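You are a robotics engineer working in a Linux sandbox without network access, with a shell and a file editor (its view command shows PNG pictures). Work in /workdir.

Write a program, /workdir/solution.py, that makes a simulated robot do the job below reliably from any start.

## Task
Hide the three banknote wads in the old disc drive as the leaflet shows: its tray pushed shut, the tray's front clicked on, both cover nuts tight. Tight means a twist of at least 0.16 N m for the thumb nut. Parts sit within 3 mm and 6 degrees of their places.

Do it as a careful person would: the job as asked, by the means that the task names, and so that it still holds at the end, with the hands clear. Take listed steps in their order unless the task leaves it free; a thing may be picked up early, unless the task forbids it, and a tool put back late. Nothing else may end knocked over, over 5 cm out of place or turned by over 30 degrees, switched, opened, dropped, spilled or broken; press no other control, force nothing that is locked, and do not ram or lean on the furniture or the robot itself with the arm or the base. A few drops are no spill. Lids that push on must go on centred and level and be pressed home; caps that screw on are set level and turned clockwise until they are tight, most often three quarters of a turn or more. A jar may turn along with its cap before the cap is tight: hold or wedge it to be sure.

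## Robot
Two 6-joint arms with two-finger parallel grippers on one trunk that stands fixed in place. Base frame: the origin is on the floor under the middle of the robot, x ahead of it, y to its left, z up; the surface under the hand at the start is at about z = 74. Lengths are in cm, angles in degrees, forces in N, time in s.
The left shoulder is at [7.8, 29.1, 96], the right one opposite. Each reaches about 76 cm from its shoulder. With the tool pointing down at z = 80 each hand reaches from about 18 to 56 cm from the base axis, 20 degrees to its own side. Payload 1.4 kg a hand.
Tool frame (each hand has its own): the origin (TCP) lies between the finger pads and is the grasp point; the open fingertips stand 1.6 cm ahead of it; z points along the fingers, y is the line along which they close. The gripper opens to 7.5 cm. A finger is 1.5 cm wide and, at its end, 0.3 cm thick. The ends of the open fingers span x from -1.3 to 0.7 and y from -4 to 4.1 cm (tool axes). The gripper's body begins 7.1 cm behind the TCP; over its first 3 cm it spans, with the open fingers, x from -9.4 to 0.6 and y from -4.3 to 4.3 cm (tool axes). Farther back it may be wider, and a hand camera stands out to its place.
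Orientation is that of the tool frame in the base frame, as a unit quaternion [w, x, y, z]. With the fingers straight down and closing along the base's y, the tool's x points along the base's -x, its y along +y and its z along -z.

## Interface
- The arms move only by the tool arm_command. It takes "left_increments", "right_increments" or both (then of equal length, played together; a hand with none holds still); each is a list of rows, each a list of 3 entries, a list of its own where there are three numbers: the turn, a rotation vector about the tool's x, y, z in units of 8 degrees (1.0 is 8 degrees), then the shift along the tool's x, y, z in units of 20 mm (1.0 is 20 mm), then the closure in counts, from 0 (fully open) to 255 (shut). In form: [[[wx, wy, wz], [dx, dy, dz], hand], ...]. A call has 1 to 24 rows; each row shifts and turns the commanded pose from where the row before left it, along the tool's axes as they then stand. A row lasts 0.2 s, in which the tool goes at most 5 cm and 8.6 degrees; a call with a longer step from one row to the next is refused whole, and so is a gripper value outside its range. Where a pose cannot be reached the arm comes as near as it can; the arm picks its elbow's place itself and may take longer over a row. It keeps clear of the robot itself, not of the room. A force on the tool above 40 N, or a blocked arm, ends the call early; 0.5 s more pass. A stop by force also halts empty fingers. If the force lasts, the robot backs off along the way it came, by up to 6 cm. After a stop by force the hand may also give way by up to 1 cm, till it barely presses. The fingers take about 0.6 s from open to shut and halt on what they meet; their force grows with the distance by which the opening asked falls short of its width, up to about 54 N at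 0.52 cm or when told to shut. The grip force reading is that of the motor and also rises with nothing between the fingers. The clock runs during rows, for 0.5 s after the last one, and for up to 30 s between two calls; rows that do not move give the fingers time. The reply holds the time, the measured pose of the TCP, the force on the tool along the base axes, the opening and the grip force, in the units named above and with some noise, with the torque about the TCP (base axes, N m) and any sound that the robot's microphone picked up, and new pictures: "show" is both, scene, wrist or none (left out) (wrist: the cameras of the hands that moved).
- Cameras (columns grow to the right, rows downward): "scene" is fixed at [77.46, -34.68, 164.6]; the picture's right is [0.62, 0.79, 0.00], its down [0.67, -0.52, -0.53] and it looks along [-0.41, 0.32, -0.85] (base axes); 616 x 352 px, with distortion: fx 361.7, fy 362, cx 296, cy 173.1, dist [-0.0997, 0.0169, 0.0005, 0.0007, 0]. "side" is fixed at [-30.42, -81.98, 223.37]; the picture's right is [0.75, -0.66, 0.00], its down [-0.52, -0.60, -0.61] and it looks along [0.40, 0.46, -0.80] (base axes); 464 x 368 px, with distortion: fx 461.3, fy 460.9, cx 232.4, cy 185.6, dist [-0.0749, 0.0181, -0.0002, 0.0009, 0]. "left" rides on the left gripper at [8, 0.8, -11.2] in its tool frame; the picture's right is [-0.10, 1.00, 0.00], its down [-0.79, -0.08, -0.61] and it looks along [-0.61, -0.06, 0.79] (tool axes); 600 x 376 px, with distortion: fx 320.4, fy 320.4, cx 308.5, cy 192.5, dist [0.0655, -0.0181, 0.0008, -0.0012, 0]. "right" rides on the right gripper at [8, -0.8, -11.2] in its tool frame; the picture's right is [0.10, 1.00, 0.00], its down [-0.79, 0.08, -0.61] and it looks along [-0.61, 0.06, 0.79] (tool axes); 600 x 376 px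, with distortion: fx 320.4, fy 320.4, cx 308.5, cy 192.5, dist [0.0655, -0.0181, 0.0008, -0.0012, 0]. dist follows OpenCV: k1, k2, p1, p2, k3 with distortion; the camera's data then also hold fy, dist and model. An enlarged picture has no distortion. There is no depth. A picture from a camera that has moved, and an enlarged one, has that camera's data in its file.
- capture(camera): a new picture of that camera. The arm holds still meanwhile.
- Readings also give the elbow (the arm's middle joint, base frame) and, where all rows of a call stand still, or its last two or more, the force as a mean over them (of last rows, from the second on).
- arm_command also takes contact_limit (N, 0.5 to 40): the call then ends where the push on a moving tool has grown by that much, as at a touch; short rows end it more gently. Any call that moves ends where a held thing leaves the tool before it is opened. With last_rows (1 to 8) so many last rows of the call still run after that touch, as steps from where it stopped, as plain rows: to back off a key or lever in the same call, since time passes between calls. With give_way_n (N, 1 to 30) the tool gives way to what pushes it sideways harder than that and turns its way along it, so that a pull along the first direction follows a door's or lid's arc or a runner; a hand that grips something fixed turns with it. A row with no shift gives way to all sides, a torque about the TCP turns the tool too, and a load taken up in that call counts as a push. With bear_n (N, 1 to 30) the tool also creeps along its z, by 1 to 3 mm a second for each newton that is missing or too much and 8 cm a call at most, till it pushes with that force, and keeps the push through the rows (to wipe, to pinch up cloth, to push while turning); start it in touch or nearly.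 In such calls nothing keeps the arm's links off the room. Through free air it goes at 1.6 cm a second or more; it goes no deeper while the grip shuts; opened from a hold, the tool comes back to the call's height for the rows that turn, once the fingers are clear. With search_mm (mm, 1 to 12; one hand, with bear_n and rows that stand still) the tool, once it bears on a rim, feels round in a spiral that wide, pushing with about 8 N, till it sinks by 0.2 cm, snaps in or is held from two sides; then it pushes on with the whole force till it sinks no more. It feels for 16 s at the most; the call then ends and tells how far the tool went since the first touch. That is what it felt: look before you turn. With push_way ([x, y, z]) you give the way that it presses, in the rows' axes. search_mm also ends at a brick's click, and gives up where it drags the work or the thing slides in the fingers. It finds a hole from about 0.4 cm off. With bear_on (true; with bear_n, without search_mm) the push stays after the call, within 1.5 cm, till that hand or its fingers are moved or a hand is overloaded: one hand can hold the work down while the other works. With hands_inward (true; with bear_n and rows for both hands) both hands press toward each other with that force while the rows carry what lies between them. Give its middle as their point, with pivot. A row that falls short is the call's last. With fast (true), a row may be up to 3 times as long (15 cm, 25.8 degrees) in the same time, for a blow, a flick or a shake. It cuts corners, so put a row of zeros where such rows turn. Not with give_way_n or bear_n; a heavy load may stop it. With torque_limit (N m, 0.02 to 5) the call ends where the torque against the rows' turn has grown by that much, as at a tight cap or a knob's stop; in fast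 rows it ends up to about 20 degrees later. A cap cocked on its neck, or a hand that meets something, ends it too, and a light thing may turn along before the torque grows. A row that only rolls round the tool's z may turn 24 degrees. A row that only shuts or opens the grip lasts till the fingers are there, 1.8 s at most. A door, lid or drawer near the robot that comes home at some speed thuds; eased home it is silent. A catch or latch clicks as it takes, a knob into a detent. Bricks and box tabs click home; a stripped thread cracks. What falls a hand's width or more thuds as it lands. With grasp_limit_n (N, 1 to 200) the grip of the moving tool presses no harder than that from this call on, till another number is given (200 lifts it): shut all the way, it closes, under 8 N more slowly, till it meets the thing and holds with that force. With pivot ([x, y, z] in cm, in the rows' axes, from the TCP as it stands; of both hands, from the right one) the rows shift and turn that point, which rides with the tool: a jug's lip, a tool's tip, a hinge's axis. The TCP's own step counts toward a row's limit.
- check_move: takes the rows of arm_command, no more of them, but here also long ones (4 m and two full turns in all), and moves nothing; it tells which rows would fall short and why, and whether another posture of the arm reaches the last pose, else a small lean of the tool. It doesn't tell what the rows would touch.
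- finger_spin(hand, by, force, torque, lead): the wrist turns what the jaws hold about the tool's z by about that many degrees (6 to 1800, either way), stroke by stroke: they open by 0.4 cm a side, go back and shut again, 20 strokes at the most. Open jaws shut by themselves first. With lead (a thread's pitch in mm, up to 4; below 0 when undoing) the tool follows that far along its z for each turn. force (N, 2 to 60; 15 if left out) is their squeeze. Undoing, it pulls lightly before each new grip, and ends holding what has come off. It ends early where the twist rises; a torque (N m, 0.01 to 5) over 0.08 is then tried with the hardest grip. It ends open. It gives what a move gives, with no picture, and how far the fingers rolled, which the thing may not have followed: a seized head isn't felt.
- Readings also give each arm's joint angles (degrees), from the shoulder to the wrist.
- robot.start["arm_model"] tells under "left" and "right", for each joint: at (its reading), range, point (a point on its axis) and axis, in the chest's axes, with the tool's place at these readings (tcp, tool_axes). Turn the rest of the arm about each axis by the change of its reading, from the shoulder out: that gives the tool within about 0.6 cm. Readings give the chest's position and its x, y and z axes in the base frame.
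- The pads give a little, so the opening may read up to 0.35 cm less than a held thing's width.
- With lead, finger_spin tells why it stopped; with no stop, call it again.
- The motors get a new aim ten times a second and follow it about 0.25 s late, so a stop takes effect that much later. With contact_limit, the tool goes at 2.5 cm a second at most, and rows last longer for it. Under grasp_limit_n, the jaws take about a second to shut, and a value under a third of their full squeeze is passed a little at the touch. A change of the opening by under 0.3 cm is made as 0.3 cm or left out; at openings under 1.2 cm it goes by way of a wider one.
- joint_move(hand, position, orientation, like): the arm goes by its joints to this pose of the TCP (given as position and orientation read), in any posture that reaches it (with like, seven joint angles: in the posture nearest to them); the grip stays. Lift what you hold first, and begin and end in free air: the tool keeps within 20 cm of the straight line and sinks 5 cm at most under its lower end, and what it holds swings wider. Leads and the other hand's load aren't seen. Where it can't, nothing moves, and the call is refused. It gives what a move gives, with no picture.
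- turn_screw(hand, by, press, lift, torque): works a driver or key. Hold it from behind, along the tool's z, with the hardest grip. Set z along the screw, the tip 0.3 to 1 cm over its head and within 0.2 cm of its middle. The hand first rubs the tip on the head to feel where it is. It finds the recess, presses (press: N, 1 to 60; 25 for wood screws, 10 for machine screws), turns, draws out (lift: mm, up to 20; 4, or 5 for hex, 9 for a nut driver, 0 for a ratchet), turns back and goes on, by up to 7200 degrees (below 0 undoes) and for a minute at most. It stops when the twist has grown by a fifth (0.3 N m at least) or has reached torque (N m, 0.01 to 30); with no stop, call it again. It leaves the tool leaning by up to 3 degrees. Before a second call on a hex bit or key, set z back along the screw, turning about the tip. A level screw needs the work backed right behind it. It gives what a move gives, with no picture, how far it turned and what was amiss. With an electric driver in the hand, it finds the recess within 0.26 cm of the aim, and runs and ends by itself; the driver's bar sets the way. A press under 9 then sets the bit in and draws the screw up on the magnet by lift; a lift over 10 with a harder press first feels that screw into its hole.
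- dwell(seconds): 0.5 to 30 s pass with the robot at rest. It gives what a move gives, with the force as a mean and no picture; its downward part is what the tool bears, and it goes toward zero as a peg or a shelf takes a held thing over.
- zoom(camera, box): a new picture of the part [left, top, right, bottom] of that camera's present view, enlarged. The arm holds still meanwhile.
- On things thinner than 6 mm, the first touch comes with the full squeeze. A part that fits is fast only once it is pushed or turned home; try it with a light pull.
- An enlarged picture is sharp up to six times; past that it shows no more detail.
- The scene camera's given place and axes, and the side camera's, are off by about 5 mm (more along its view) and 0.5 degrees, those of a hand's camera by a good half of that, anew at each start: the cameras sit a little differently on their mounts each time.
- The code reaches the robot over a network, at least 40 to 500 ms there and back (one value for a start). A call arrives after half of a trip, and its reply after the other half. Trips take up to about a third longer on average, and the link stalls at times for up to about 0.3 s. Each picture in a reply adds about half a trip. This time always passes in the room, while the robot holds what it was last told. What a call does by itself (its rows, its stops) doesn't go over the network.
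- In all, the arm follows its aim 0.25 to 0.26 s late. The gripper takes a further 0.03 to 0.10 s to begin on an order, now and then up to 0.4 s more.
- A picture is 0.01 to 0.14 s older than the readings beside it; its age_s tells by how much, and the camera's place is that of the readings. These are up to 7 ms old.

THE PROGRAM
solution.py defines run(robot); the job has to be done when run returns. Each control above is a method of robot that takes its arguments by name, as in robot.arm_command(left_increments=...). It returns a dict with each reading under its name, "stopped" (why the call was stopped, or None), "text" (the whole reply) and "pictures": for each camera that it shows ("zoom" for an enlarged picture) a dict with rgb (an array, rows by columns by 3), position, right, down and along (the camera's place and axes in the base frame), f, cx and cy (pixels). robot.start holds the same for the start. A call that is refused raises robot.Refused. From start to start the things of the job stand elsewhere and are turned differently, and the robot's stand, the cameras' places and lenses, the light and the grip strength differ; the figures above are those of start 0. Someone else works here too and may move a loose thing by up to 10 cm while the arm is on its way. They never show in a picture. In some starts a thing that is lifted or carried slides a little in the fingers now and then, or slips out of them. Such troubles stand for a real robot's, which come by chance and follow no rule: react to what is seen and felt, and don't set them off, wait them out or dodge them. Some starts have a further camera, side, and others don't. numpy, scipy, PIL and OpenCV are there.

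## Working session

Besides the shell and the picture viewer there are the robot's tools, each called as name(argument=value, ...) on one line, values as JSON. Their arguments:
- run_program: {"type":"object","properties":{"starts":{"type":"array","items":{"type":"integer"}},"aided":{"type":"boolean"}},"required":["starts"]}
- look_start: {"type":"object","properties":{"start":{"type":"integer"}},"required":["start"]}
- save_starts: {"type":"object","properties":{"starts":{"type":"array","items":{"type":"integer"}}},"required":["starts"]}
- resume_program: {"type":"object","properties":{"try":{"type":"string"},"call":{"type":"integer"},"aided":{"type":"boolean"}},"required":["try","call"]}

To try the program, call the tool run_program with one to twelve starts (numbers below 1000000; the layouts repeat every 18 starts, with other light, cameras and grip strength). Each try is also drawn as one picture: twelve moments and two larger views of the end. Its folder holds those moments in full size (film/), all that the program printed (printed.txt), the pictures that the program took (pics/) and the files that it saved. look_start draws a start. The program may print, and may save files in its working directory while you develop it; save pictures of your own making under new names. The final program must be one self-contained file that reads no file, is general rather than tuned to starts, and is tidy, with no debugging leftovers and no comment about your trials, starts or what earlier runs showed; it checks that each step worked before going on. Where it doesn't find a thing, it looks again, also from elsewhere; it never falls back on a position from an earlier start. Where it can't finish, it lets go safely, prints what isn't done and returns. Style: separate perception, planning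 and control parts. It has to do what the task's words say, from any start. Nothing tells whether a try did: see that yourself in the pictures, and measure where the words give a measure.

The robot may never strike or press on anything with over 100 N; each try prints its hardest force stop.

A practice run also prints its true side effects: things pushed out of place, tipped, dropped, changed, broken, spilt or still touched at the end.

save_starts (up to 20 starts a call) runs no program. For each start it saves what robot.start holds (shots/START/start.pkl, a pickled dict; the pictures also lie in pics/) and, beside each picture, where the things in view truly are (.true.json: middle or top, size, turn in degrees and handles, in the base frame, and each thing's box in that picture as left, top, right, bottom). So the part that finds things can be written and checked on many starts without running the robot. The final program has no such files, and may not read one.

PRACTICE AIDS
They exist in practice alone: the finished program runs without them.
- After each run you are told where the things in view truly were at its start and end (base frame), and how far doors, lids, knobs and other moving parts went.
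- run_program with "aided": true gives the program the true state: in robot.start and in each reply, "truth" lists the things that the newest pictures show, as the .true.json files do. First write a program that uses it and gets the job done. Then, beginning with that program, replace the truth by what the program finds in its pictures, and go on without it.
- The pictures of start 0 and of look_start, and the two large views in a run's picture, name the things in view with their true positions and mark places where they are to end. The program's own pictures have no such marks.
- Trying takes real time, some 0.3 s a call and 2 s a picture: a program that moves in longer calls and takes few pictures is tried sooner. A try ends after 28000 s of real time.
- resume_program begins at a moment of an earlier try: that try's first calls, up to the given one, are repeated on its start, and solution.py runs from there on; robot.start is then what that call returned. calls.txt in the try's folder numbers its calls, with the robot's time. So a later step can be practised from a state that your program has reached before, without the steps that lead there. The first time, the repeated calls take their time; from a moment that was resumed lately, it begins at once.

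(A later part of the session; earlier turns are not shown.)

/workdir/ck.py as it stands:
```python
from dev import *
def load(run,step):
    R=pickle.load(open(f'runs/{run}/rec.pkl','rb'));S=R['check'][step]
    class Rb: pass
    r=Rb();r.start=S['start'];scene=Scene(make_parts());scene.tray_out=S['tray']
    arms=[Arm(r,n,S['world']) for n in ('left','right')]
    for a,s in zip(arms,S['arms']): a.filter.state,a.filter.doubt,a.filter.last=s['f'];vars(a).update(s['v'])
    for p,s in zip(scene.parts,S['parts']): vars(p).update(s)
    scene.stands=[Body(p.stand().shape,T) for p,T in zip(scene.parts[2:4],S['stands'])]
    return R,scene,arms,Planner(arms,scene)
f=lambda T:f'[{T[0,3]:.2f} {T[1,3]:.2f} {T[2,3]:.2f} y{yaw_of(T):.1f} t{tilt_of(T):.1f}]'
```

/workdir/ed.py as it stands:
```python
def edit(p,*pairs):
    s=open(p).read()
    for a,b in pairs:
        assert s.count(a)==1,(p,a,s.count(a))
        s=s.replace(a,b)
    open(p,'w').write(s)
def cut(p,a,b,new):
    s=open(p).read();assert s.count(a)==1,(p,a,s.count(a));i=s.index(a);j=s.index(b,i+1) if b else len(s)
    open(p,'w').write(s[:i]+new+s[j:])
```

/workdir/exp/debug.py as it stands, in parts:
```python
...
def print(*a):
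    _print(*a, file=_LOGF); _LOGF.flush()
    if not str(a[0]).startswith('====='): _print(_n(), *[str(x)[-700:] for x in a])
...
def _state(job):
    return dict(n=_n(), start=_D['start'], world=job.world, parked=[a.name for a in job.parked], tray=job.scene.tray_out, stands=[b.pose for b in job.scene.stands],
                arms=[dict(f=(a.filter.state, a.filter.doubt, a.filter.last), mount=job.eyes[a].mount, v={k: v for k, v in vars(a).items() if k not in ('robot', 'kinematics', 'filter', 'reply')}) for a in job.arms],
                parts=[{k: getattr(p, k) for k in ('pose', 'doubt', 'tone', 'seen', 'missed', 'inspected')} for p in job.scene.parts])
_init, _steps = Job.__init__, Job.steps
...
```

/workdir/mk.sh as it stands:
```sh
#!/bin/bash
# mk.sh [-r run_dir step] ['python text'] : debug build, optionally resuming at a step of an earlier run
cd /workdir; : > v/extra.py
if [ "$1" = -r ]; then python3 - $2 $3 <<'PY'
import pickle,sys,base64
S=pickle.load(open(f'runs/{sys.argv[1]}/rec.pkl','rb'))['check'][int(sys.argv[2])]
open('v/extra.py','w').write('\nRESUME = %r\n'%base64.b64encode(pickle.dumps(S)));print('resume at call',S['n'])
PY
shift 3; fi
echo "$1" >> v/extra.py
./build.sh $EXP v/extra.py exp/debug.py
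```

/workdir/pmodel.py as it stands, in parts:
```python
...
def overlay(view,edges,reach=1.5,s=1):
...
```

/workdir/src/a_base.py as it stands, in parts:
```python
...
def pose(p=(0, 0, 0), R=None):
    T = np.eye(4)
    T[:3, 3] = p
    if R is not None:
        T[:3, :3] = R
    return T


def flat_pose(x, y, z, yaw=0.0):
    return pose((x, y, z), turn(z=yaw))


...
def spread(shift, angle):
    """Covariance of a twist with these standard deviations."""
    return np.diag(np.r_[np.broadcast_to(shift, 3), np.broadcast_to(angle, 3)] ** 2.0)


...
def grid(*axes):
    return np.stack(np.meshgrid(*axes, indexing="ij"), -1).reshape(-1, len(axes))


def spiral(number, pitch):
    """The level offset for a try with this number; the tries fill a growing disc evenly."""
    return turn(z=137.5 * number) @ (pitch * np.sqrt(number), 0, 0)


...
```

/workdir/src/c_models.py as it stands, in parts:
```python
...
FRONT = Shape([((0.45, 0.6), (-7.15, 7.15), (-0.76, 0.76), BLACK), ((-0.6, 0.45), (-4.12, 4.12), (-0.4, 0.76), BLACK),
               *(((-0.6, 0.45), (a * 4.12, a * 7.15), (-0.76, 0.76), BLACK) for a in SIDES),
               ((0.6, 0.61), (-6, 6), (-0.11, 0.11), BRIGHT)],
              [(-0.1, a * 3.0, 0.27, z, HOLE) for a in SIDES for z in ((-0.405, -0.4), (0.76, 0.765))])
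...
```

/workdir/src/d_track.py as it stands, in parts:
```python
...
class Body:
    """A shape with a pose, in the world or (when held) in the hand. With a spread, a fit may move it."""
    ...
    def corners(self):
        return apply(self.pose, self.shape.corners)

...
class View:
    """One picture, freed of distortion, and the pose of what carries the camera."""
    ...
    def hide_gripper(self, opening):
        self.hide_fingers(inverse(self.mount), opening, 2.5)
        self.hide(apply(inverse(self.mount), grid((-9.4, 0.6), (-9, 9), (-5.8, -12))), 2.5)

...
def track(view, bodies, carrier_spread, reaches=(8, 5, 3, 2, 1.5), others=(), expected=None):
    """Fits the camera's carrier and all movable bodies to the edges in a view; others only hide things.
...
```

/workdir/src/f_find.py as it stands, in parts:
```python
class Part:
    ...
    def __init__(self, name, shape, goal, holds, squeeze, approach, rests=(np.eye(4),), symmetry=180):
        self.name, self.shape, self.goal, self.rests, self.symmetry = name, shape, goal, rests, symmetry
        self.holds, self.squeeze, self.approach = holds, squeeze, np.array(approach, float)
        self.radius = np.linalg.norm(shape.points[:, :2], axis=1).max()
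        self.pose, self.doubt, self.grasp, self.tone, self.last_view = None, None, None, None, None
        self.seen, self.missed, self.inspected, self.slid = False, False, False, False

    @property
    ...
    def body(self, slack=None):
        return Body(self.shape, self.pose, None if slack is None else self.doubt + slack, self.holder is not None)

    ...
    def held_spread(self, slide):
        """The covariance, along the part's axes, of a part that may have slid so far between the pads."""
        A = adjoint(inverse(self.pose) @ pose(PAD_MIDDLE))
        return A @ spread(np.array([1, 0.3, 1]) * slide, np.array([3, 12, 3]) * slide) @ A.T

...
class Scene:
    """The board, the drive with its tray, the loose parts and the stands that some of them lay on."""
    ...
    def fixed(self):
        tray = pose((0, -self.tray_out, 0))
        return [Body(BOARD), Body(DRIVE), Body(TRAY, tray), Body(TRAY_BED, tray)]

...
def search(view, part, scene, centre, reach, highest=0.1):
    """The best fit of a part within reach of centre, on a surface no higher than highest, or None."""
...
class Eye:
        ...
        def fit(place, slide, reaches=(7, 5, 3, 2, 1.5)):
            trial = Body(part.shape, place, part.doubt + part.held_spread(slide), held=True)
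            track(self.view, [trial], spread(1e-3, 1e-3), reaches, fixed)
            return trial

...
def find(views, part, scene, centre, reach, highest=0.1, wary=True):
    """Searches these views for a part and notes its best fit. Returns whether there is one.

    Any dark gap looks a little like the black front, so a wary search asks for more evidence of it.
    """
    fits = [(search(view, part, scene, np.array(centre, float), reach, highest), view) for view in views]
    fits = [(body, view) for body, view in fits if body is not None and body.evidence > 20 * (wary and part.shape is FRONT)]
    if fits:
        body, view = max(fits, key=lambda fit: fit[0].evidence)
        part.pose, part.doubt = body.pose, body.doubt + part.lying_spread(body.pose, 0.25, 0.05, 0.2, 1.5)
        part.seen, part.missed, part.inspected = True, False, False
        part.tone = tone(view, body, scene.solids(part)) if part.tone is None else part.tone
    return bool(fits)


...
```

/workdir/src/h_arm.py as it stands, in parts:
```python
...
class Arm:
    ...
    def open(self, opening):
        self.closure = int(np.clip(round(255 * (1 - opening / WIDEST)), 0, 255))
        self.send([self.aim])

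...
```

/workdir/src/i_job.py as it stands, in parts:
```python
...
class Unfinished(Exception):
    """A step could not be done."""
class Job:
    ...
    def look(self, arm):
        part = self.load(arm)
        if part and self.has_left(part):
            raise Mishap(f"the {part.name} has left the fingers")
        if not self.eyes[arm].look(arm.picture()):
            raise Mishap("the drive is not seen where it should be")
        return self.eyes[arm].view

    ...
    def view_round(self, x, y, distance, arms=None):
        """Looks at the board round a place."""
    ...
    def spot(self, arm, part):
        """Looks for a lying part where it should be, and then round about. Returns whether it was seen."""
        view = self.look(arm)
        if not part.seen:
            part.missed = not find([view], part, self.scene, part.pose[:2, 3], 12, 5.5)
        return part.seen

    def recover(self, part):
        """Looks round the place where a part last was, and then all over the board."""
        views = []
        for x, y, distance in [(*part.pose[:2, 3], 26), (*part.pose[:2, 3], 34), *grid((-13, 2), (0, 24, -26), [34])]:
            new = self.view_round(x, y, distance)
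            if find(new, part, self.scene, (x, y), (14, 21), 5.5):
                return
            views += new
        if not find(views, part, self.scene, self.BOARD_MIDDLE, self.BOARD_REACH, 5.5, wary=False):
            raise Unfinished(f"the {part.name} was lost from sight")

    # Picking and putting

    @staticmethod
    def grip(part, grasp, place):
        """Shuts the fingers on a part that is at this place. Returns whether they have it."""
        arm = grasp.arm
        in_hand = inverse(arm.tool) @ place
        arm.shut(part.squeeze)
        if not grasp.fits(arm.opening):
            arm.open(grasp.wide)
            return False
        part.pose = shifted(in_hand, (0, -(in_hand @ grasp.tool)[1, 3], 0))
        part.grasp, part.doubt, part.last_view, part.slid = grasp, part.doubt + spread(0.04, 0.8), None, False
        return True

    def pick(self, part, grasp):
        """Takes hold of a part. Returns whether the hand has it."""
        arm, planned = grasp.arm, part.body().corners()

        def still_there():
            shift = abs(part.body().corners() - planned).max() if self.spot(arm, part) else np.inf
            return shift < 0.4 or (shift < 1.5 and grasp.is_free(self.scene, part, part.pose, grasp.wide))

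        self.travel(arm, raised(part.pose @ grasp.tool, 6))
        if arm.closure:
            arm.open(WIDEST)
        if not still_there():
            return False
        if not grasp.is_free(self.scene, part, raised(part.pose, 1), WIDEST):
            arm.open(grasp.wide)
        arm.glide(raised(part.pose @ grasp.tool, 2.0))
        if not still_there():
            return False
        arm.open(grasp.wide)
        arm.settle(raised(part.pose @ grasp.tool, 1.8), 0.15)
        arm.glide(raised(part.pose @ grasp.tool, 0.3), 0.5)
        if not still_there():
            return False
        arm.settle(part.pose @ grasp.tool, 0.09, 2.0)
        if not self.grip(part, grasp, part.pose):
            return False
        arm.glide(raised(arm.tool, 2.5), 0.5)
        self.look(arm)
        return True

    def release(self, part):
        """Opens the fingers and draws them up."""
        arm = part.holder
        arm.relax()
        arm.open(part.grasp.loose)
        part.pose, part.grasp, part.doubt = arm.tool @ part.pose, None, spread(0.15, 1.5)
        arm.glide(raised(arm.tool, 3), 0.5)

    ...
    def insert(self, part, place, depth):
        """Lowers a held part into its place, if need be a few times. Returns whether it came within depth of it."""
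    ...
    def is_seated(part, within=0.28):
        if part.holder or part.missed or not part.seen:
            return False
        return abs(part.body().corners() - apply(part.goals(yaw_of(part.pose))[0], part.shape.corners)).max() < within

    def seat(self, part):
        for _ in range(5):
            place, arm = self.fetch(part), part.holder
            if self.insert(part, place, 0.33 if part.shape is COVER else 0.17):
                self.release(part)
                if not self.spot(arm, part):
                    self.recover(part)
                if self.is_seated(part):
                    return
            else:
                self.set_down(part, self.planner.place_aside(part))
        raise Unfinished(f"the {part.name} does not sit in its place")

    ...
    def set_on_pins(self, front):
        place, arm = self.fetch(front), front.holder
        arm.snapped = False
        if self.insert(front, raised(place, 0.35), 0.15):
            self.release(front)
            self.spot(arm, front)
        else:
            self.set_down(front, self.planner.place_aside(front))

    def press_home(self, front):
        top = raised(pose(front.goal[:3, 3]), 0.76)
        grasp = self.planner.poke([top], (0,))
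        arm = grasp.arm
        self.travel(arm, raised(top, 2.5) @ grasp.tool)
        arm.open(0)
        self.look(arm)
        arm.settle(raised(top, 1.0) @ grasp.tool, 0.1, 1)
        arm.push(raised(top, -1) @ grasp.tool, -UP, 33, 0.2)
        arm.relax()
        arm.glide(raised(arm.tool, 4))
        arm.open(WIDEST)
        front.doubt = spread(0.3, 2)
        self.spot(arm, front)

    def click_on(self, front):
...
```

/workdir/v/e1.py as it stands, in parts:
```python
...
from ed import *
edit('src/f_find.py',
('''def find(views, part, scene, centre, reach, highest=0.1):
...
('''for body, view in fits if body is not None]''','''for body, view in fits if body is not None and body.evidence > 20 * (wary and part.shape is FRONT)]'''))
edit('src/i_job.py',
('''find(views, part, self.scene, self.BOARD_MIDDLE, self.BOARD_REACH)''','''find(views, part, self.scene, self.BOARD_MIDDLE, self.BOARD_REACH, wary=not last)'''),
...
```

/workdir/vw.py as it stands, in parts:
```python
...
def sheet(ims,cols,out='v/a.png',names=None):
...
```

View /workdir/v/b.png

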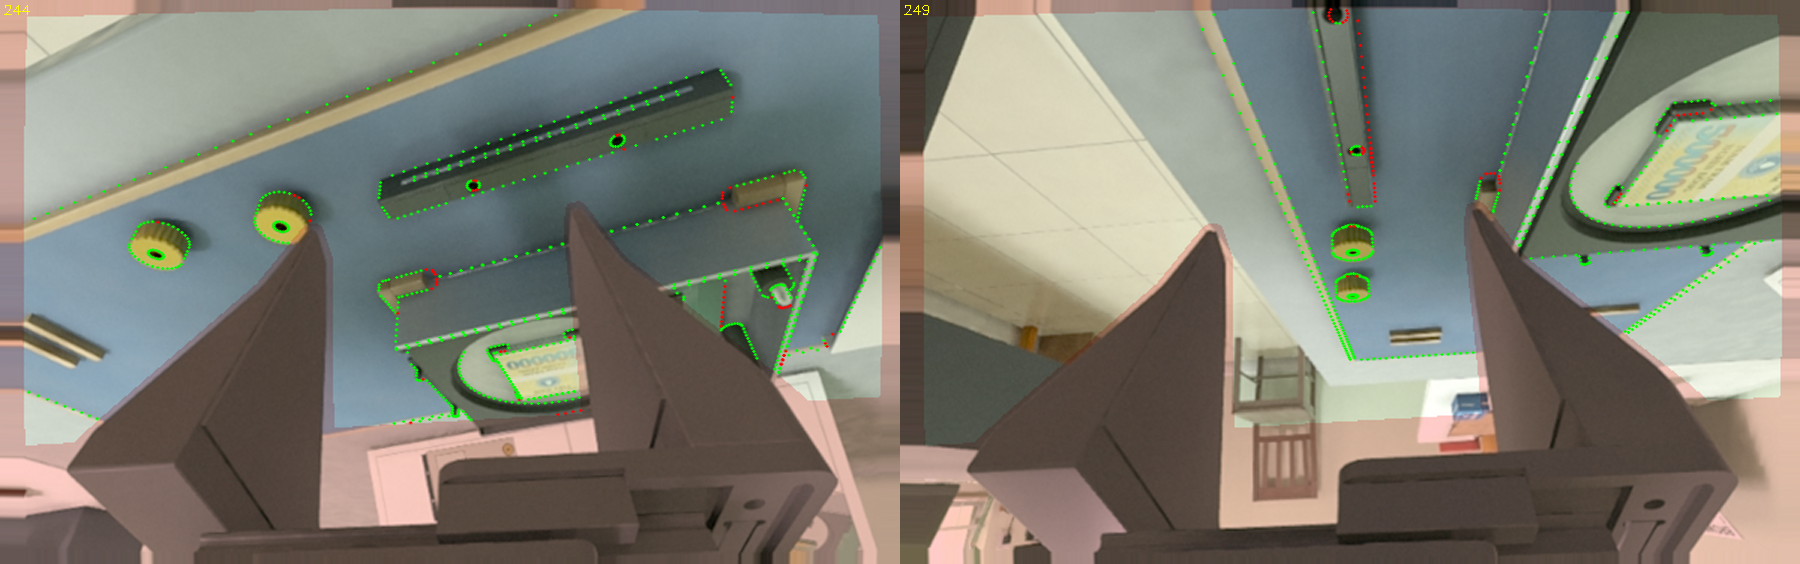

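View /workdir/v/a.png

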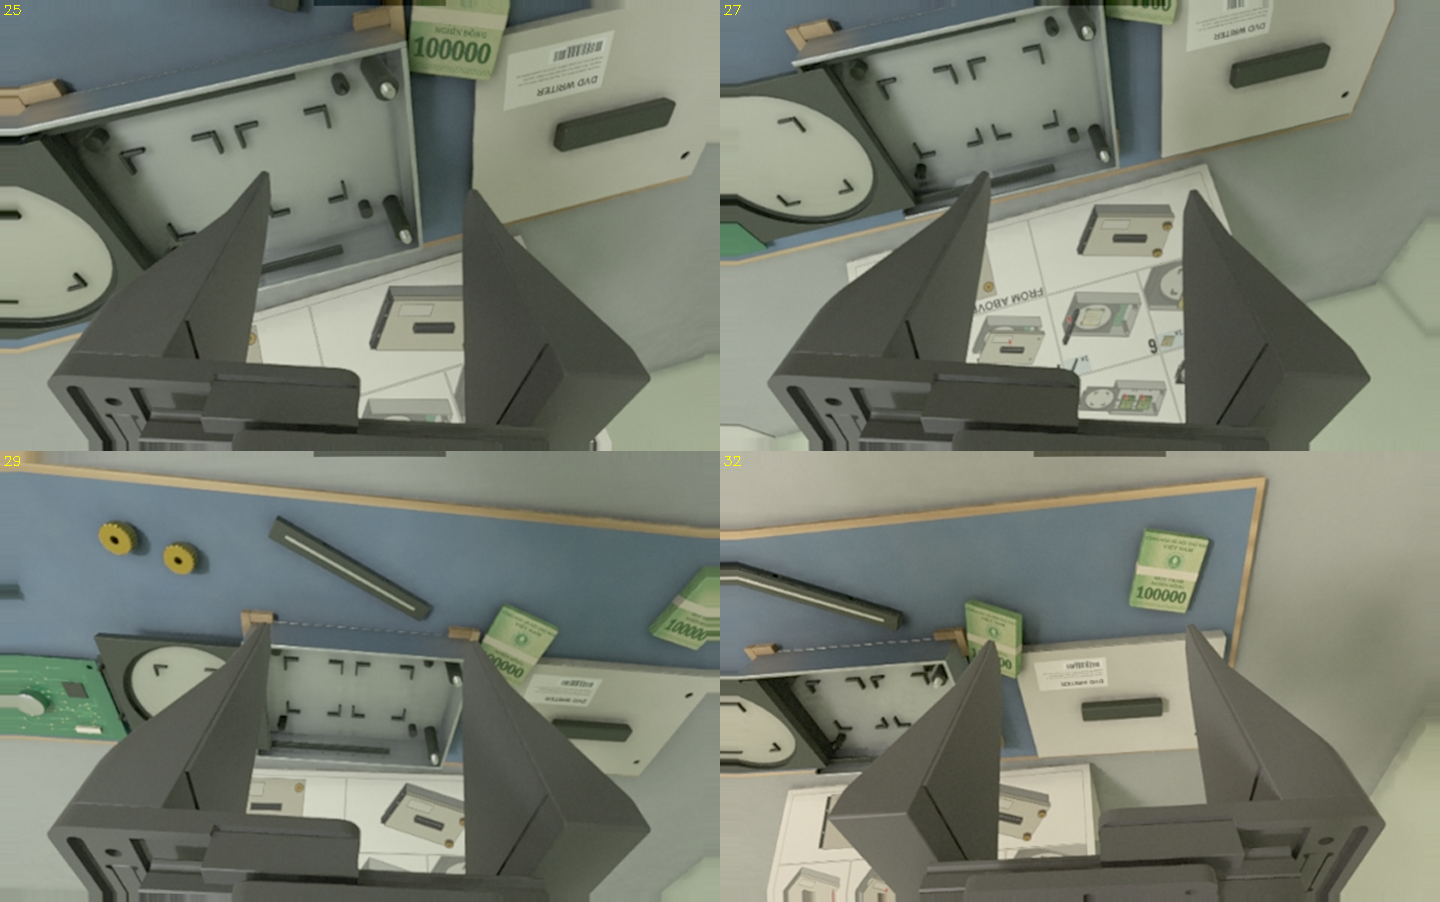

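```bash
cd /workdir && export OMP_NUM_THREADS=1; cat > /tmp/t.py <<'EOF'
import sys; sys.path.insert(0,'/workdir')
from ck import *
R=pickle.load(open('runs/036_start76/rec.pkl','rb'))
L=[l for l in R['log'] if l['n']==249][0]
pic=R['calls'][L['k']][2]['pictures'][L['arm']]
v=View(pic,L['carrier'],L['mount']);v.hide_gripper(L['opening']);S=Scene([]);S.tray_out=0
ims=[]
for x in (-14.3,-14.2,-14.1,-14.0):
    b=Body(FRONT,flat_pose(x,-0.05,0.77,180),spread(1e-3,1e-3))
    m=track(v,[b],spread(1e-3,1e-3),(1.5,),S.fixed());print(x,b.match,b.seen)
    if x in(-14.2,-14.0): ims.append(overlay(v,[b],S.fixed(),s=5)[:800,1200:1800])
for reaches in ((8,5,3,2,1.5),(5,3,2,1.5),(3,2,1.5)):
    b=Body(FRONT,flat_pose(-14.2,-0.05,0.77,180),spread((.25,.25,.05),(.2,.2,1.5)))
    track(v,[b],spread(1e-3,1e-3),reaches,S.fixed());print(reaches,f(b.pose),b.match)
ims.append(cv2.resize(v.rgb.clip(0,255).astype(np.uint8),None,fx=5,fy=5,interpolation=cv2.INTER_CUBIC)[:800,1200:1800])
sheet(ims,3)
print(v.rgb[60,268:322:2].round())
EOF
python3 /tmp/t.py
```

```text
-14.3 0.18695448321498748 58.690085468507775
-14.2 0.4605505043130554 58.70020211424882
-14.1 0.3476678985066546 58.71124341779226
-14.0 0.37251064747164014 57.98354966768593
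(8, 5, 3, 2, 1.5) [-14.01 -0.07 0.77 y179.7 t0.0] 0.3938204017428268
(5, 3, 2, 1.5) [-14.16 -0.06 0.77 y-180.0 t0.0] 0.45418642782533847
(3, 2, 1.5) [-14.18 -0.06 0.77 y179.9 t0.0] 0.4968410815097814
[[49. 65. 73.]
 [47. 61. 69.]
 [47. 61. 69.]
 [45. 57. 66.]
 [45. 58. 67.]
 [43. 55. 64.]
 [41. 52. 58.]
 [53. 63. 58.]
 [70. 76. 64.]
 [42. 48. 38.]
 [58. 64. 54.]
 [66. 74. 62.]
 [65. 72. 61.]
 [64. 71. 60.]
 [63. 70. 58.]
 [61. 69. 57.]
 [62. 70. 58.]
 [63. 69. 59.]
 [55. 62. 52.]
 [36. 44. 38.]
 [15. 23. 21.]
 [18. 27. 26.]
 [21. 33. 31.]
 [29. 41. 42.]
 [38. 51. 56.]
 [48. 62. 69.]
 [49. 65. 71.]]
```

View /workdir/v/a.png

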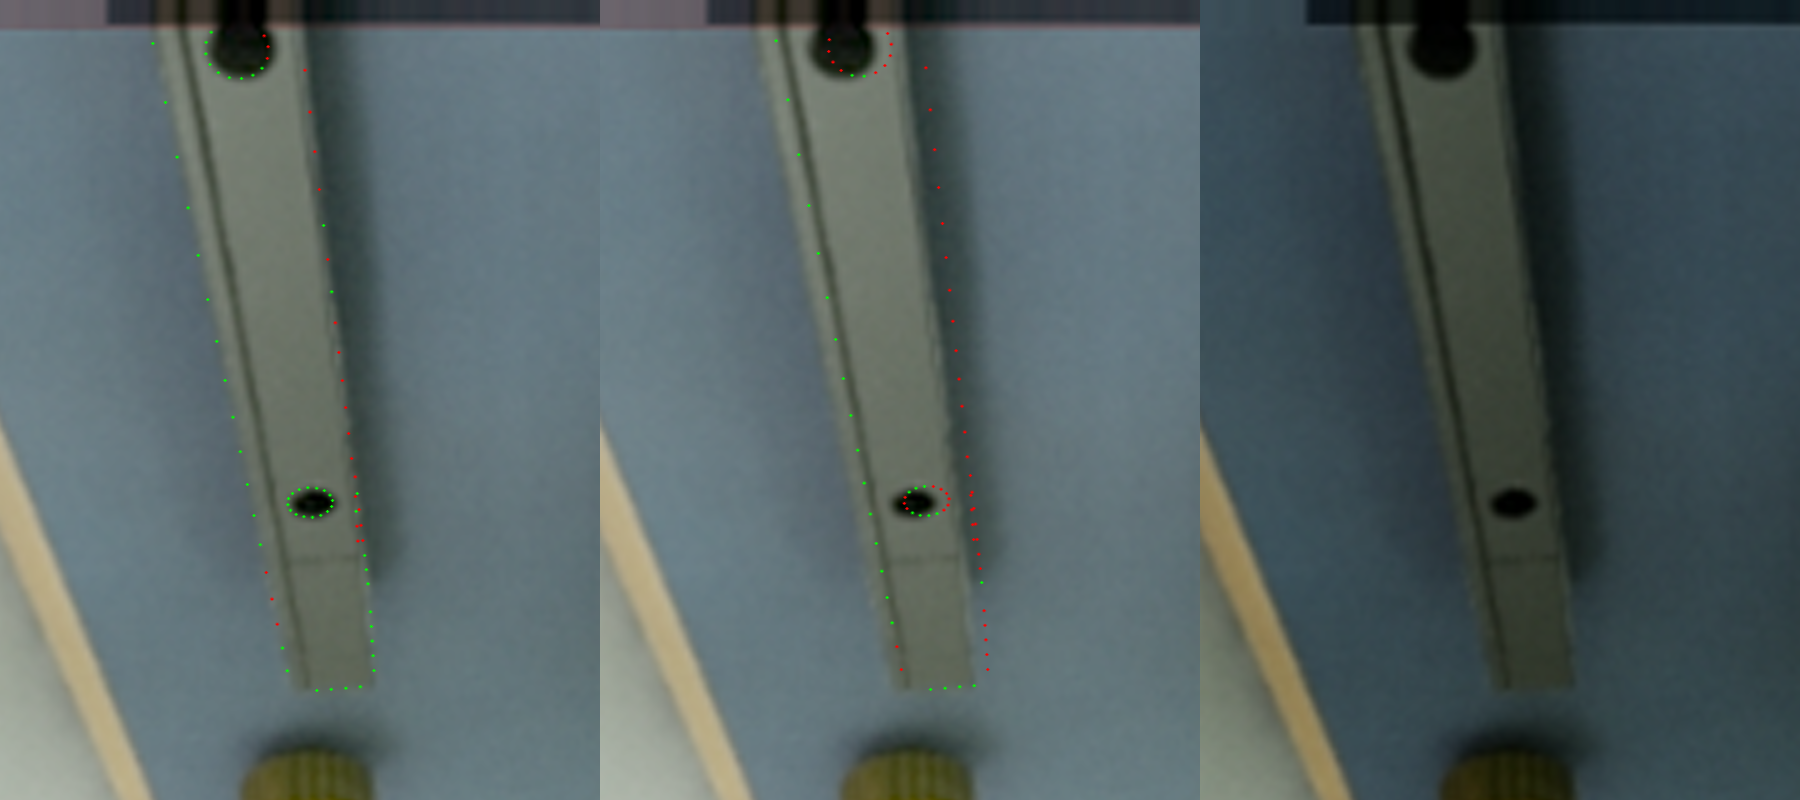

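```bash
cd /workdir && cat > t_dropstat.py <<'EOF'
import re,glob,sys
for f in sorted(glob.glob('runs/*/log.txt')):
    if f.split('/')[1]<(sys.argv[1] if sys.argv[1:] else '028'): continue
    L=open(f).read().split('\n')
    for i,l in enumerate(L):
        if l.startswith('Starting over') and ('left the tool' in l or 'has left' in l):
            prev=[x for x in L[max(0,i-6):i] if re.match(r'\s*\d+\s+(line_up|set_down|pick|turn_over|insert|try_thread|run_down|look|settle|lower)',x)]
            res=None;n=0
            for x in L[i:i+90]:
                m=re.search(r'find \(View.*?\) (.*?) Scene.*-> (True|False).*?\(\'(.*?)\'',x)
                if m:
                    n+=1;name=m.group(1)
                    if m.group(2)=='True': res=m.group(3);break
            print(f.split('/')[1],L[i-1].split()[0],name if n else '?',res,'views',n,'|',' '.join(prev[-1].split()[1:3]) if prev else '')
EOF
python3 t_dropstat.py; cat exp/drop.py; cat t_drops.py | head -40
```

```text
028_start10 581 ? None views 0 | set_down cover
029_start1 62 thick wad [-12.40 30.58 -0.01 y-1.1 t0.0] views 1 | settle [-12.70
031_start39 548 thumb nut [-12.90 -19.97 -0.00 y-0.0 t0.0] views 1 | line_up thumb
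031_start41 107 thick wad [0.06 2.63 0.26 y0.2 t0.0] views 3 | line_up thick
031_start41 324 tray front [-14.37 -0.03 0.76 y176.6 t0.0] views 1 | set_down tray
032_start43 237 slim wad [-3.59 -24.75 0.15 y3.2 t0.0] views 1 | line_up slim
032_start43 620 thumb nut [-5.99 -17.29 -0.27 y-0.1 t3.9] views 1 | line_up thumb
033_start61 24 thick wad [-13.30 15.40 0.01 y0.3 t0.0] views 1 | line_up thick
033_start62 18 thick wad [-9.90 18.88 0.01 y-4.9 t0.0] views 2 | line_up thick
033_start63 93 circuit card [3.65 -33.50 0.74 y1.6 t0.0] views 1 | line_up circuit
033_start63 1021 thumb nut [-14.93 1.12 -0.00 y-0.0 t0.0] views 1 | look right
033_start65 121 circuit card [4.06 -33.56 0.72 y-1.3 t0.1] views 1 | settle [4.00
033_start65 139 circuit card [4.15 -33.58 0.71 y-2.2 t0.0] views 1 | settle [4.08
033_start65 475 thumb nut [-14.01 -13.37 -0.00 y0.0 t0.0] views 1 | settle [-14.07
033_start69 115 circuit card [5.14 -26.79 2.55 y-175.1 t19.2] views 2 | line_up circuit
036_start77 388 tray front [-6.69 -20.99 0.76 y0.1 t0.0] views 1 | settle [-6.92
036_start79 244 tray front [-15.24 -1.43 0.85 y-77.7 t86.2] views 9 | settle [-10.86
036_start79 379 tray front [-14.69 -3.00 0.76 y0.6 t0.0] views 1 | line_up tray
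036_start79 770 thumb nut [-14.01 -13.34 -0.00 y-0.0 t0.0] views 1 | line_up thumb
036_start82 19 thick wad None views 9 | line_up thick
036_start89 439 cover [-10.33 20.35 0.01 y0.4 t0.1] views 1 | line_up cover
036_start89 728 thumb nut [-15.45 -18.61 -0.00 y-0.0 t0.0] views 1 | settle [-15.56

# development only: lets go of each part once or twice in mid carry, skips the running down of the nuts, goes on after failures
_rng = {}
_drops = {}
_travel0 = Job.travel
def _truth(job, part):
    for name, kw, r in job.robot.calls[::-1][:1]:
        key = {'thick wad': 'green', 'circuit card': 'card', 'slim wad': 'slim', 'tray front': 'front', 'cover': 'cover', 'thumb nut': 'nut'}[part.name]
        for t in r.get('truth') or []:
            if key in t['name'] and 'centre' in t:
                p = apply(inverse(job.world), t['centre']) if 'O' not in _rng else np.array(t['centre']) - _rng['O']
                _say('TRUTH', t['name'], p, 'yaw', t.get('yaw', 0) + 90, 'tilt', t.get('tilt'))
def _travel1(self, arm, target, alone=True):
    part = self.load(arm)
    if 'r' not in _rng:
        _rng['r'] = np.random.default_rng(int(abs(self.world[0, 3] * 1e4)) + globals().get('SEED', 0))
        for t in self.robot.start.get('truth') or []:
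            if t['name'] == 'old disc drive': _rng['O'] = np.r_[t['centre'][:2], 74.8]
    k = self.scene.parts.index(part) if part else None
    if part is None or _drops.get(k, 0) >= DROPS.get(k, 0) or ('FRACS' not in globals() and _rng['r'].random() > 0.75): return _travel0(self, arm, target, alone)
    _drops[k] = _drops.get(k, 0) + 1
    for other in self.arms:
        if other is not arm and alone: self.park(other)
    self.parked.discard(arm)
    route = self.planner.route(arm, target, part); n = max(1, int(len(route) * (1 - _rng['r'].random() ** 1.3)))
    if 'FRACS' in globals(): n = max(1, int(len(route) * FRACS.pop(0)))
    arm.follow(route[:n]); _say('DROP', part.name, _fmt(arm.tool @ part.pose)); _print(_n(), 'DROP', part.name, _fmt(arm.tool @ part.pose))
    arm.closure = int(255 * (1 - min(WIDEST, part.grasp.width + 1.6) / WIDEST)); arm.follow(route[n:n + 2] or [route[-1]]); arm.send([arm.aim])
    arm.reply['stopped'] = 'the held thing left the tool'
    raise Mishap('test drop')
Job.travel = _travel1
_recover0 = Job.recover
def _recover1(self, part):
    try: _recover0(self, part)
    finally: _truth(self, part)
Job.recover = _recover1
Job.run_down = lambda self, nut: None
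_persist0 = Job.persist
def _persist1(self, step):
    try: return _persist0(self, step)
    except Unfinished as e:
        print('FAILED STEP', e)
        if globals().get('HALT'): raise
        self.regroup()
Job.persist = _persist1
# t_drops.py [-k name] runs... : reruns the search on the views of each recover block that has a TRUTH line
from dev import *
import re
args=sys.argv[1:];key=''
if args[0]=='-k': key=args[1];args=args[2:]
for run in args:
    R=pickle.load(open(f'runs/{run}/rec.pkl','rb'));lines=open(f'runs/{run}/log.txt').read().split('\n');step=0;blocks=[];cur=None;seen=set()
    for l in lines:
        if l.startswith('====='): step=int(l.split()[1])
        m=re.match(r'\s*(\d+)\s+recover (.*)',l)
        if m: cur=dict(step=step,looks=[],truth=[],eyes=[]);blocks.append(cur);open_=True;continue
        if cur is None: continue
        m=re.match(r'\s*(\d+)\s+TRUTH (.*)',l)
        if m: cur['truth'].append(m.group(2));open_=False;continue
        m=re.match(r'\s*(\d+)\s+look ',l)
        if m and open_: cur['looks'].append(int(m.group(1)))
        m=re.match(r'\s*(\d+)\s+view_from \[\[\s*(\S+)\s+(\S+)\s.*\[\s*(\S+)\s+(\S+)\s+0\.\s*\]\]',l)
        if m and open_: cur['eyes'].append(((float(m.group(2))+float(m.group(4)))/2,(float(m.group(3))+float(m.group(5)))/2))
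    for b in blocks:
        idx={1:0,2:1,3:2,5:3,6:4,7:5,8:6,9:7}.get(b['step'])
        if idx is None or not b['truth'] or (idx,tuple(b['truth'])) in seen: continue
        seen.add((idx,tuple(b['truth'])))
        S=Scene(make_parts());part=S.parts[idx]
        if key not in part.name: continue
        print(run,part.name,'TRUTH',' | '.join(t[t.index('['):] for t in b['truth']))
        for L in R['log']:
            for i,T,h,m,s in L['notes']:
                if i!=idx and m>.45 and s>5: S.parts[i].pose=L['carrier']@T if h else T
            if L['n'] not in b['looks'][:3]: continue
            v=View(R['calls'][L['k']][2]['pictures'][L['arm']],L['carrier'],L['mount']);v.hide_gripper(L['opening']);S.tray_out=L['tray']
            t=time.time();c=np.array(b['eyes'][min(len(b['eyes'])-1,b['looks'].index(L['n']))]);f=search(v,part,S,c,(14,21),5.5)
            mid=None if f is None else f.corners().mean(0)
            print('   ',L['n'],None if f is None else (mid,round(yaw_of(f.pose)),round(tilt_of(f.pose)),round(f.match,2),round(f.evidence,1)),'%ds'%(time.time()-t),flush=True)
```

```bash
cd /workdir && cp -r src old/src_ctx12a && python3 - <<'EOF'
from ed import *
edit('src/f_find.py',
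('''        self.seen, self.missed, self.inspected, self.slid = False, False, False, False
''','''        self.seen = self.missed = self.stayed = self.inspected = self.slid = False
'''),
('''        body, view = max(fits, key=lambda fit: fit[0].evidence)
        part.pose, part.doubt = body.pose, body.doubt''','''        body, view = max(fits, key=lambda fit: fit[0].evidence)
        part.stayed = part.missed and np.linalg.norm((body.pose - part.pose)[:3, 3]) < 0.4
        part.pose, part.doubt = body.pose, body.doubt'''))
cut('src/i_job.py','    def recover(self, part):','    # Picking and putting','''    def recover(self, part):
        """Looks round the place where a part last was, and then all over the board, from ever new places."""
        last = part.pose[:2, 3]
        for number in range(3):
            places = grid((-15, -9, -3, 3), (-26, -1, 24)) + spiral(number, 3)[:2]
            places = sorted(places, key=lambda place: np.linalg.norm(place - last))
            views = []
            for (x, y), distance in zip([last, *places], [26] + [32] * len(places)):
                new = self.view_round(x, y, distance)
                if find(new, part, self.scene, (x, y), (14, 21), 5.5):
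                    return
                views += new
            if part.shape is FRONT and find(views, part, self.scene, self.BOARD_MIDDLE, self.BOARD_REACH, 5.5, wary=False):
                return
        raise Unfinished(f"the {part.name} was lost from sight")

    def trace(self, arm, part):
        """Makes sure of where a part has come to lie after this hand has left it."""
        if not self.spot(arm, part):
            self.recover(part)

''')
edit('src/i_job.py',
('''        part.grasp, part.doubt, part.last_view, part.slid = grasp, part.doubt + spread(0.04, 0.8), None, False
''','''        part.grasp, part.last_view, part.slid = grasp, None, False
        part.doubt = np.linalg.inv(np.linalg.inv(part.doubt) + np.linalg.inv(part.held_spread(0.3))) + spread(0.04, 0.8)
'''),
('''        """Takes hold of a part. Returns whether the hand has it."""
        arm, planned = grasp.arm, part.body().corners()

        def still_there():
            shift = abs(part.body().corners() - planned).max() if self.spot(arm, part) else np.inf
''','''        """Takes hold of a part. Returns whether the hand has it.

        A part that was missed and then found in the same place is just hard to make out from here, and is taken on trust.
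        """
        arm, planned = grasp.arm, part.body().corners()
        on_trust, part.stayed = part.stayed, False

        def still_there():
            if on_trust:
                self.look(arm)
            elif not self.spot(arm, part):
                return False
            shift = abs(part.body().corners() - planned).max()
'''),
('''        if not self.grip(part, grasp, part.pose):
            return False
''','''        if not self.grip(part, grasp, part.pose):
            arm.barred.append(arm.joints)
            return False
'''),
('''                if not self.spot(arm, part):
                    self.recover(part)
                if self.is_seated(part):''','''                self.trace(arm, part)
                if self.is_seated(part):'''),
('''            self.release(front)
            self.spot(arm, front)
''','''            self.release(front)
            self.trace(arm, front)
'''),
('''        front.doubt = spread(0.3, 2)
        self.spot(arm, front)
''','''        front.doubt = spread(0.3, 2)
        self.trace(arm, front)
'''))
EOF
sed -i "s/('pose', 'doubt', 'tone', 'seen', 'missed', 'inspected')/('pose', 'doubt', 'tone', 'seen', 'missed', 'inspected', 'stayed')/" exp/debug.py
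grep -h -B1 -A1 "press_home tray" -A14 runs/03[3-6]*/log.txt | grep "look" | grep -o "front:[0-9./]*" | awk 'NR%2==0' | tr '\n' ' '
```

```text
front:0.83/12 front:0.83/47 front:0.90/46 front:0.91/25 front:0.87/31 front:0.85/23 front:0.82/12 front:0.64/30 front:0.91/25 front:0.89/31 front:0.90/50 front:0.91/44 front:0.85/12 front:0.83/28 front:0.81/23 front:0.77/11 front:0.81/28 front:0.82/23 front:0.91/28 front:0.76/27 front:0.89/45 front:0.82/11 
```

```bash
cd /workdir && python3 - <<'EOF'
from ed import *
edit('src/i_job.py',
('''        if not self.spot(arm, part):
            self.recover(part)

''','''        self.look(arm)
        if not part.seen:
            self.view_round(*part.pose[:2, 3], 26)
        if not part.seen:
            part.missed = True
            self.recover(part)

'''))
EOF
./mk.sh -r 036_start76 6 'LAST=6'
```

```text
resume at call 240
2334 solution.py
```

resume_program(try="036_start76", call=240)

```text
start 76: the program ran to its end; ended at 485 s after 80 calls; force stops 0; side effects: none; picture: runs/037_start76/film.png
truly, at the start (base frame, cm): green banknote wad middle [40.6, 38.5, 75.3], turned -90.0 degrees; green banknote wad middle [40.0, 31.1, 75.3], turned 83.0 degrees; dummy circuit card middle [57.3, -25.5, 76.1], turned -90.0 degrees; slim banknote wad middle [42.3, -25.0, 75.8], turned -90.0 degrees; drive cover middle [55.3, 33.2, 76.1], turned -90.0 degrees; tray front middle [39.1, 8.0, 75.6], turned -180.0 degrees; thumb nut middle [38.3, -4.0, 75.5], turned 31.0 degrees; thumb nut middle [37.6, -10.7, 75.5], turned -13.0 degrees; old disc drive middle [53.3, 8.0, 77.3], turned -90.0 degrees; blue parts board middle [49.8, 5.0, 74.8], turned -90.0 degrees; old drive tray middle [53.3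, -7.8, 78.0], slid to 12.5 (shut 0.0, open 12.5)
truly, at the end (base frame, cm): green banknote wad middle [53.4, 10.7, 75.6], turned -90.0 degrees; green banknote wad middle [53.4, 3.7, 75.6], turned -90.0 degrees; dummy circuit card middle [53.4, 7.5, 76.9], turned -90.0 degrees; slim banknote wad middle [53.2, 5.0, 78.1], turned -90.0 degrees; drive cover middle [55.3, 33.2, 76.1], turned -90.0 degrees; tray front middle [53.3, -2.6, 78.3], turned -90.0 degrees; thumb nut middle [38.3, -4.0, 75.5], turned 31.0 degrees; thumb nut middle [37.6, -10.7, 75.5], turned -13.0 degrees
truly, parts that move: old drive tray slides from 0 (shut) to 125 (open) mm: 125 at the start, -0 to 125 on the way, 0 at the end
315 snap
320 end 320 cpu 8
```

```bash
cd /workdir && awk '/===== 6/{f=1} f' runs/037_start76/log.txt | cut -c1-200 | sed -n 24,80p; echo; grep -n "Starting over" -B14 -A12 runs/036_start78/log.txt | cut -c1-200 | head -50
```

```text
 261      fetch  -> [0.00 -10.66 3.44 y-90.0 t0.0] (21) 
 261      insert tray front [0.00 -10.66 3.79 y-90.0 t0.0] 0.15
 261        line_up tray front [0.00 -10.66 3.79 y-90.0 t0.0] [[ 0.   -0.4   2.3 ] [ 0.   -0.25  0.8 ] [ 0.    0.    0.75]]
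 264          look left 0.76 [ 0.04  0.07 -0.04  0.2  -0.02 -0.02] card:0.00/1 wad:0.89/73 front*:0.72/49[0.37 -11.28 7.35 y-90.1 t1.2]
 266          settle [-0.59 -11.09 7.82 y-0.1 t150.6] 0.15 7.18 3 -> None (2) [ 0.09 -0.05 -0.01 -0.01 -0.01 -0.07]
 267          look left 0.65 [ 0.02  0.    0.01  0.03 -0.02 -0.01] card:0.00/1 wad:0.90/98 front*:0.84/32[0.00 -11.01 6.08 y-90.0 t0.2]
 268          settle [-0.59 -10.94 6.32 y-0.1 t150.6] 0.15 7.18 3 -> None (1) [-0.02 -0.05 -0.28  0.   -0.21 -0.04]
 269          look left 0.66 [-0.03 -0.09  0.01 -0.03 -0.04 -0.06] wad:0.91/97 front*:0.80/35[-0.05 -10.95 4.89 y-90.0 t0.2]
 270          settle [-0.59 -10.69 6.27 y-0.1 t150.6] 0.15 7.18 3 -> None (1) [-0.02 -0.07  0.19 -0.32 -0.4   0.02]
 271          look left 0.65 [ 0.01 -0.06  0.04 -0.06 -0.07 -0.02] wad:0.91/97 front*:0.80/35[0.08 -10.67 4.56 y-89.9 t0.5]
 276          settle [-0.59 -10.69 6.27 y-0.1 t150.7] 0.06 7.18 -> None (5) [-0.   -0.02 -0.01 -0.25 -0.49 -0.12]
 277          look left 0.66 [-0.01 -0.   -0.04 -0.01  0.04  0.  ] wad:0.93/97 front*:0.75/35[-0.04 -10.65 4.60 y-89.9 t0.7]
 289        lower [-0.58 -10.69 5.42 y-0.1 t150.7] 7.18 -> -0.04 (12) [-0.09 -0.    0.04 -0.34 -0.23  0.01]
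 289      insert  -> True (28) 
 289      release tray front
 292      trace left tray front
 293        look left 0.78 [ 0.02  0.04 -0.03  0.07  0.01  0.01] card:0.15/1 wad:0.92/85 front:0.85/45[0.00 -10.67 3.67 y-90.3 t0.5]
 293    press_home tray front
 297      look right 0.71 [ 0.14 -0.15  0.11 -0.   -0.19 -0.23] card:0.37/6 wad:0.86/98 front:0.77/18[-0.01 -10.65 3.68 y-90.3 t0.3]
 301      settle [-0.46 -10.66 6.86 y-0.0 t155.0] 0.10 1 -> None (4) [-0.04  0.04  0.01 -0.11 -0.12  0.15]
 315        SOUND snap
 315      push [-0.46 -10.66 4.86 y-0.0 t155.0] [-0. -0. -1.] 33 0.20 -> 0.74 (14) [ 0.16  0.09 -0.74  0.82 -1.42  0.02]
 318      trace right tray front
 319        look right 0.66 [-0.04  0.04  0.    0.01  0.05  0.15] card:0.45/9 wad:0.80/97 front:0.79/24[-0.04 -10.70 3.60 y-90.5 t0.2]
 319  clear_hands 
end 320 cpu 8

41-  28        look left 0.75 [ 0.03 -0.04  0.04 -0.01 -0.06 -0.02] wad*:0.76/77[0.03 -4.35 1.17 y-0.0 t0.4]
42-  39      lower [-0.24 -4.39 2.19 y-0.0 t159.9] 4.12 -> 0.02 (11) [-0.07 -0.03 -0.02 -0.04 -0.08  0.07]
43-  39    insert  -> True (21) 
44-  39    release thick wad
45-  43    look left 0.77 [-0.08 -0.02 -0.18  0.04  0.14 -0.06] wad:0.91/103[0.05 -4.40 0.20 y0.1 t0.2]
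46-===== 2 second thick wad into its pocket call 43 cpu 73
47-  43  seat thick wad
48-  43    fetch thick wad
49-  43      transfer thick wad -> (<left p5 h-0 w5.08> [0.00 2.60 0.26 y-0.0 t0.0] True) (0) 
50-  43      pick thick wad <left p5 h-0 w5.08>
51-  46        look left 0.62 [ 0.08 -0.1   0.01 -0.04 -0.18  0.15] wad:0.95/106[-14.11 30.63 -0.04 y91.0 t0.0] cover:0.09/62
52-  48        look left 0.76 [ 0.05  0.06  0.01  0.   -0.04  0.13] wad:0.95/108[-14.09 30.61 -0.05 y90.9 t0.0] cover:0.00/24
53-  50        settle [-14.09 30.51 3.53 y90.9 t175.0] 0.15 -> None (1) [-0.02  0.11  0.05 -0.06  0.05  0.02]
54-  52        look left 0.75 [ 0.03 -0.02  0.06  0.01 -0.07 -0.01] wad:0.93/108[-14.09 30.63 -0.09 y90.9 t0.0] cover:0.00/23
55:Starting over: the hand does not get where it should be
56-  64  regroup 
57-  66    look left 0.57 [ 0.01 -0.05 -0.04 -0.09 -0.04 -0.04] wad:0.96/105[-14.08 30.61 -0.08 y90.9 t0.0] cover:0.10/81
58-===== 2 second thick wad into its pocket call 66 cpu 73
59-  66  seat thick wad
60-  66    fetch thick wad
61-  66      transfer thick wad -> (<left p5 h-90 w6.48> [0.00 2.60 0.26 y-0.0 t0.0] True) (0) 
62-  66      pick thick wad <left p5 h-90 w6.48>
63-  69        look left 0.61 [ 0.03  0.02  0.01 -0.09 -0.11  0.3 ] wad:0.95/106[-14.05 30.58 -0.07 y90.8 t0.0] cover:0.01/63
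64-  71        look left 0.70 [ 0.04 -0.05  0.02 -0.14 -0.09 -0.08] wad:0.92/108[-14.04 30.56 -0.08 y90.8 t0.0] cover:0.00/31
65-  73        settle [-14.14 30.56 3.50 y0.8 t175.0] 0.15 -> None (1) [-0.03 -0.04  0.08 -0.16 -0.21 -0.05]
66-  75        look left 0.72 [-0.02 -0.04  0.01 -0.08  0.03 -0.07] wad:0.87/109[-14.01 30.56 -0.08 y90.8 t0.1] cover:0.00/20
67-  76        settle [-14.11 30.56 1.70 y0.8 t175.0] 0.09 2.00 -> None (1) [-0.02  0.02  0.01  0.08  0.05  0.07]
```

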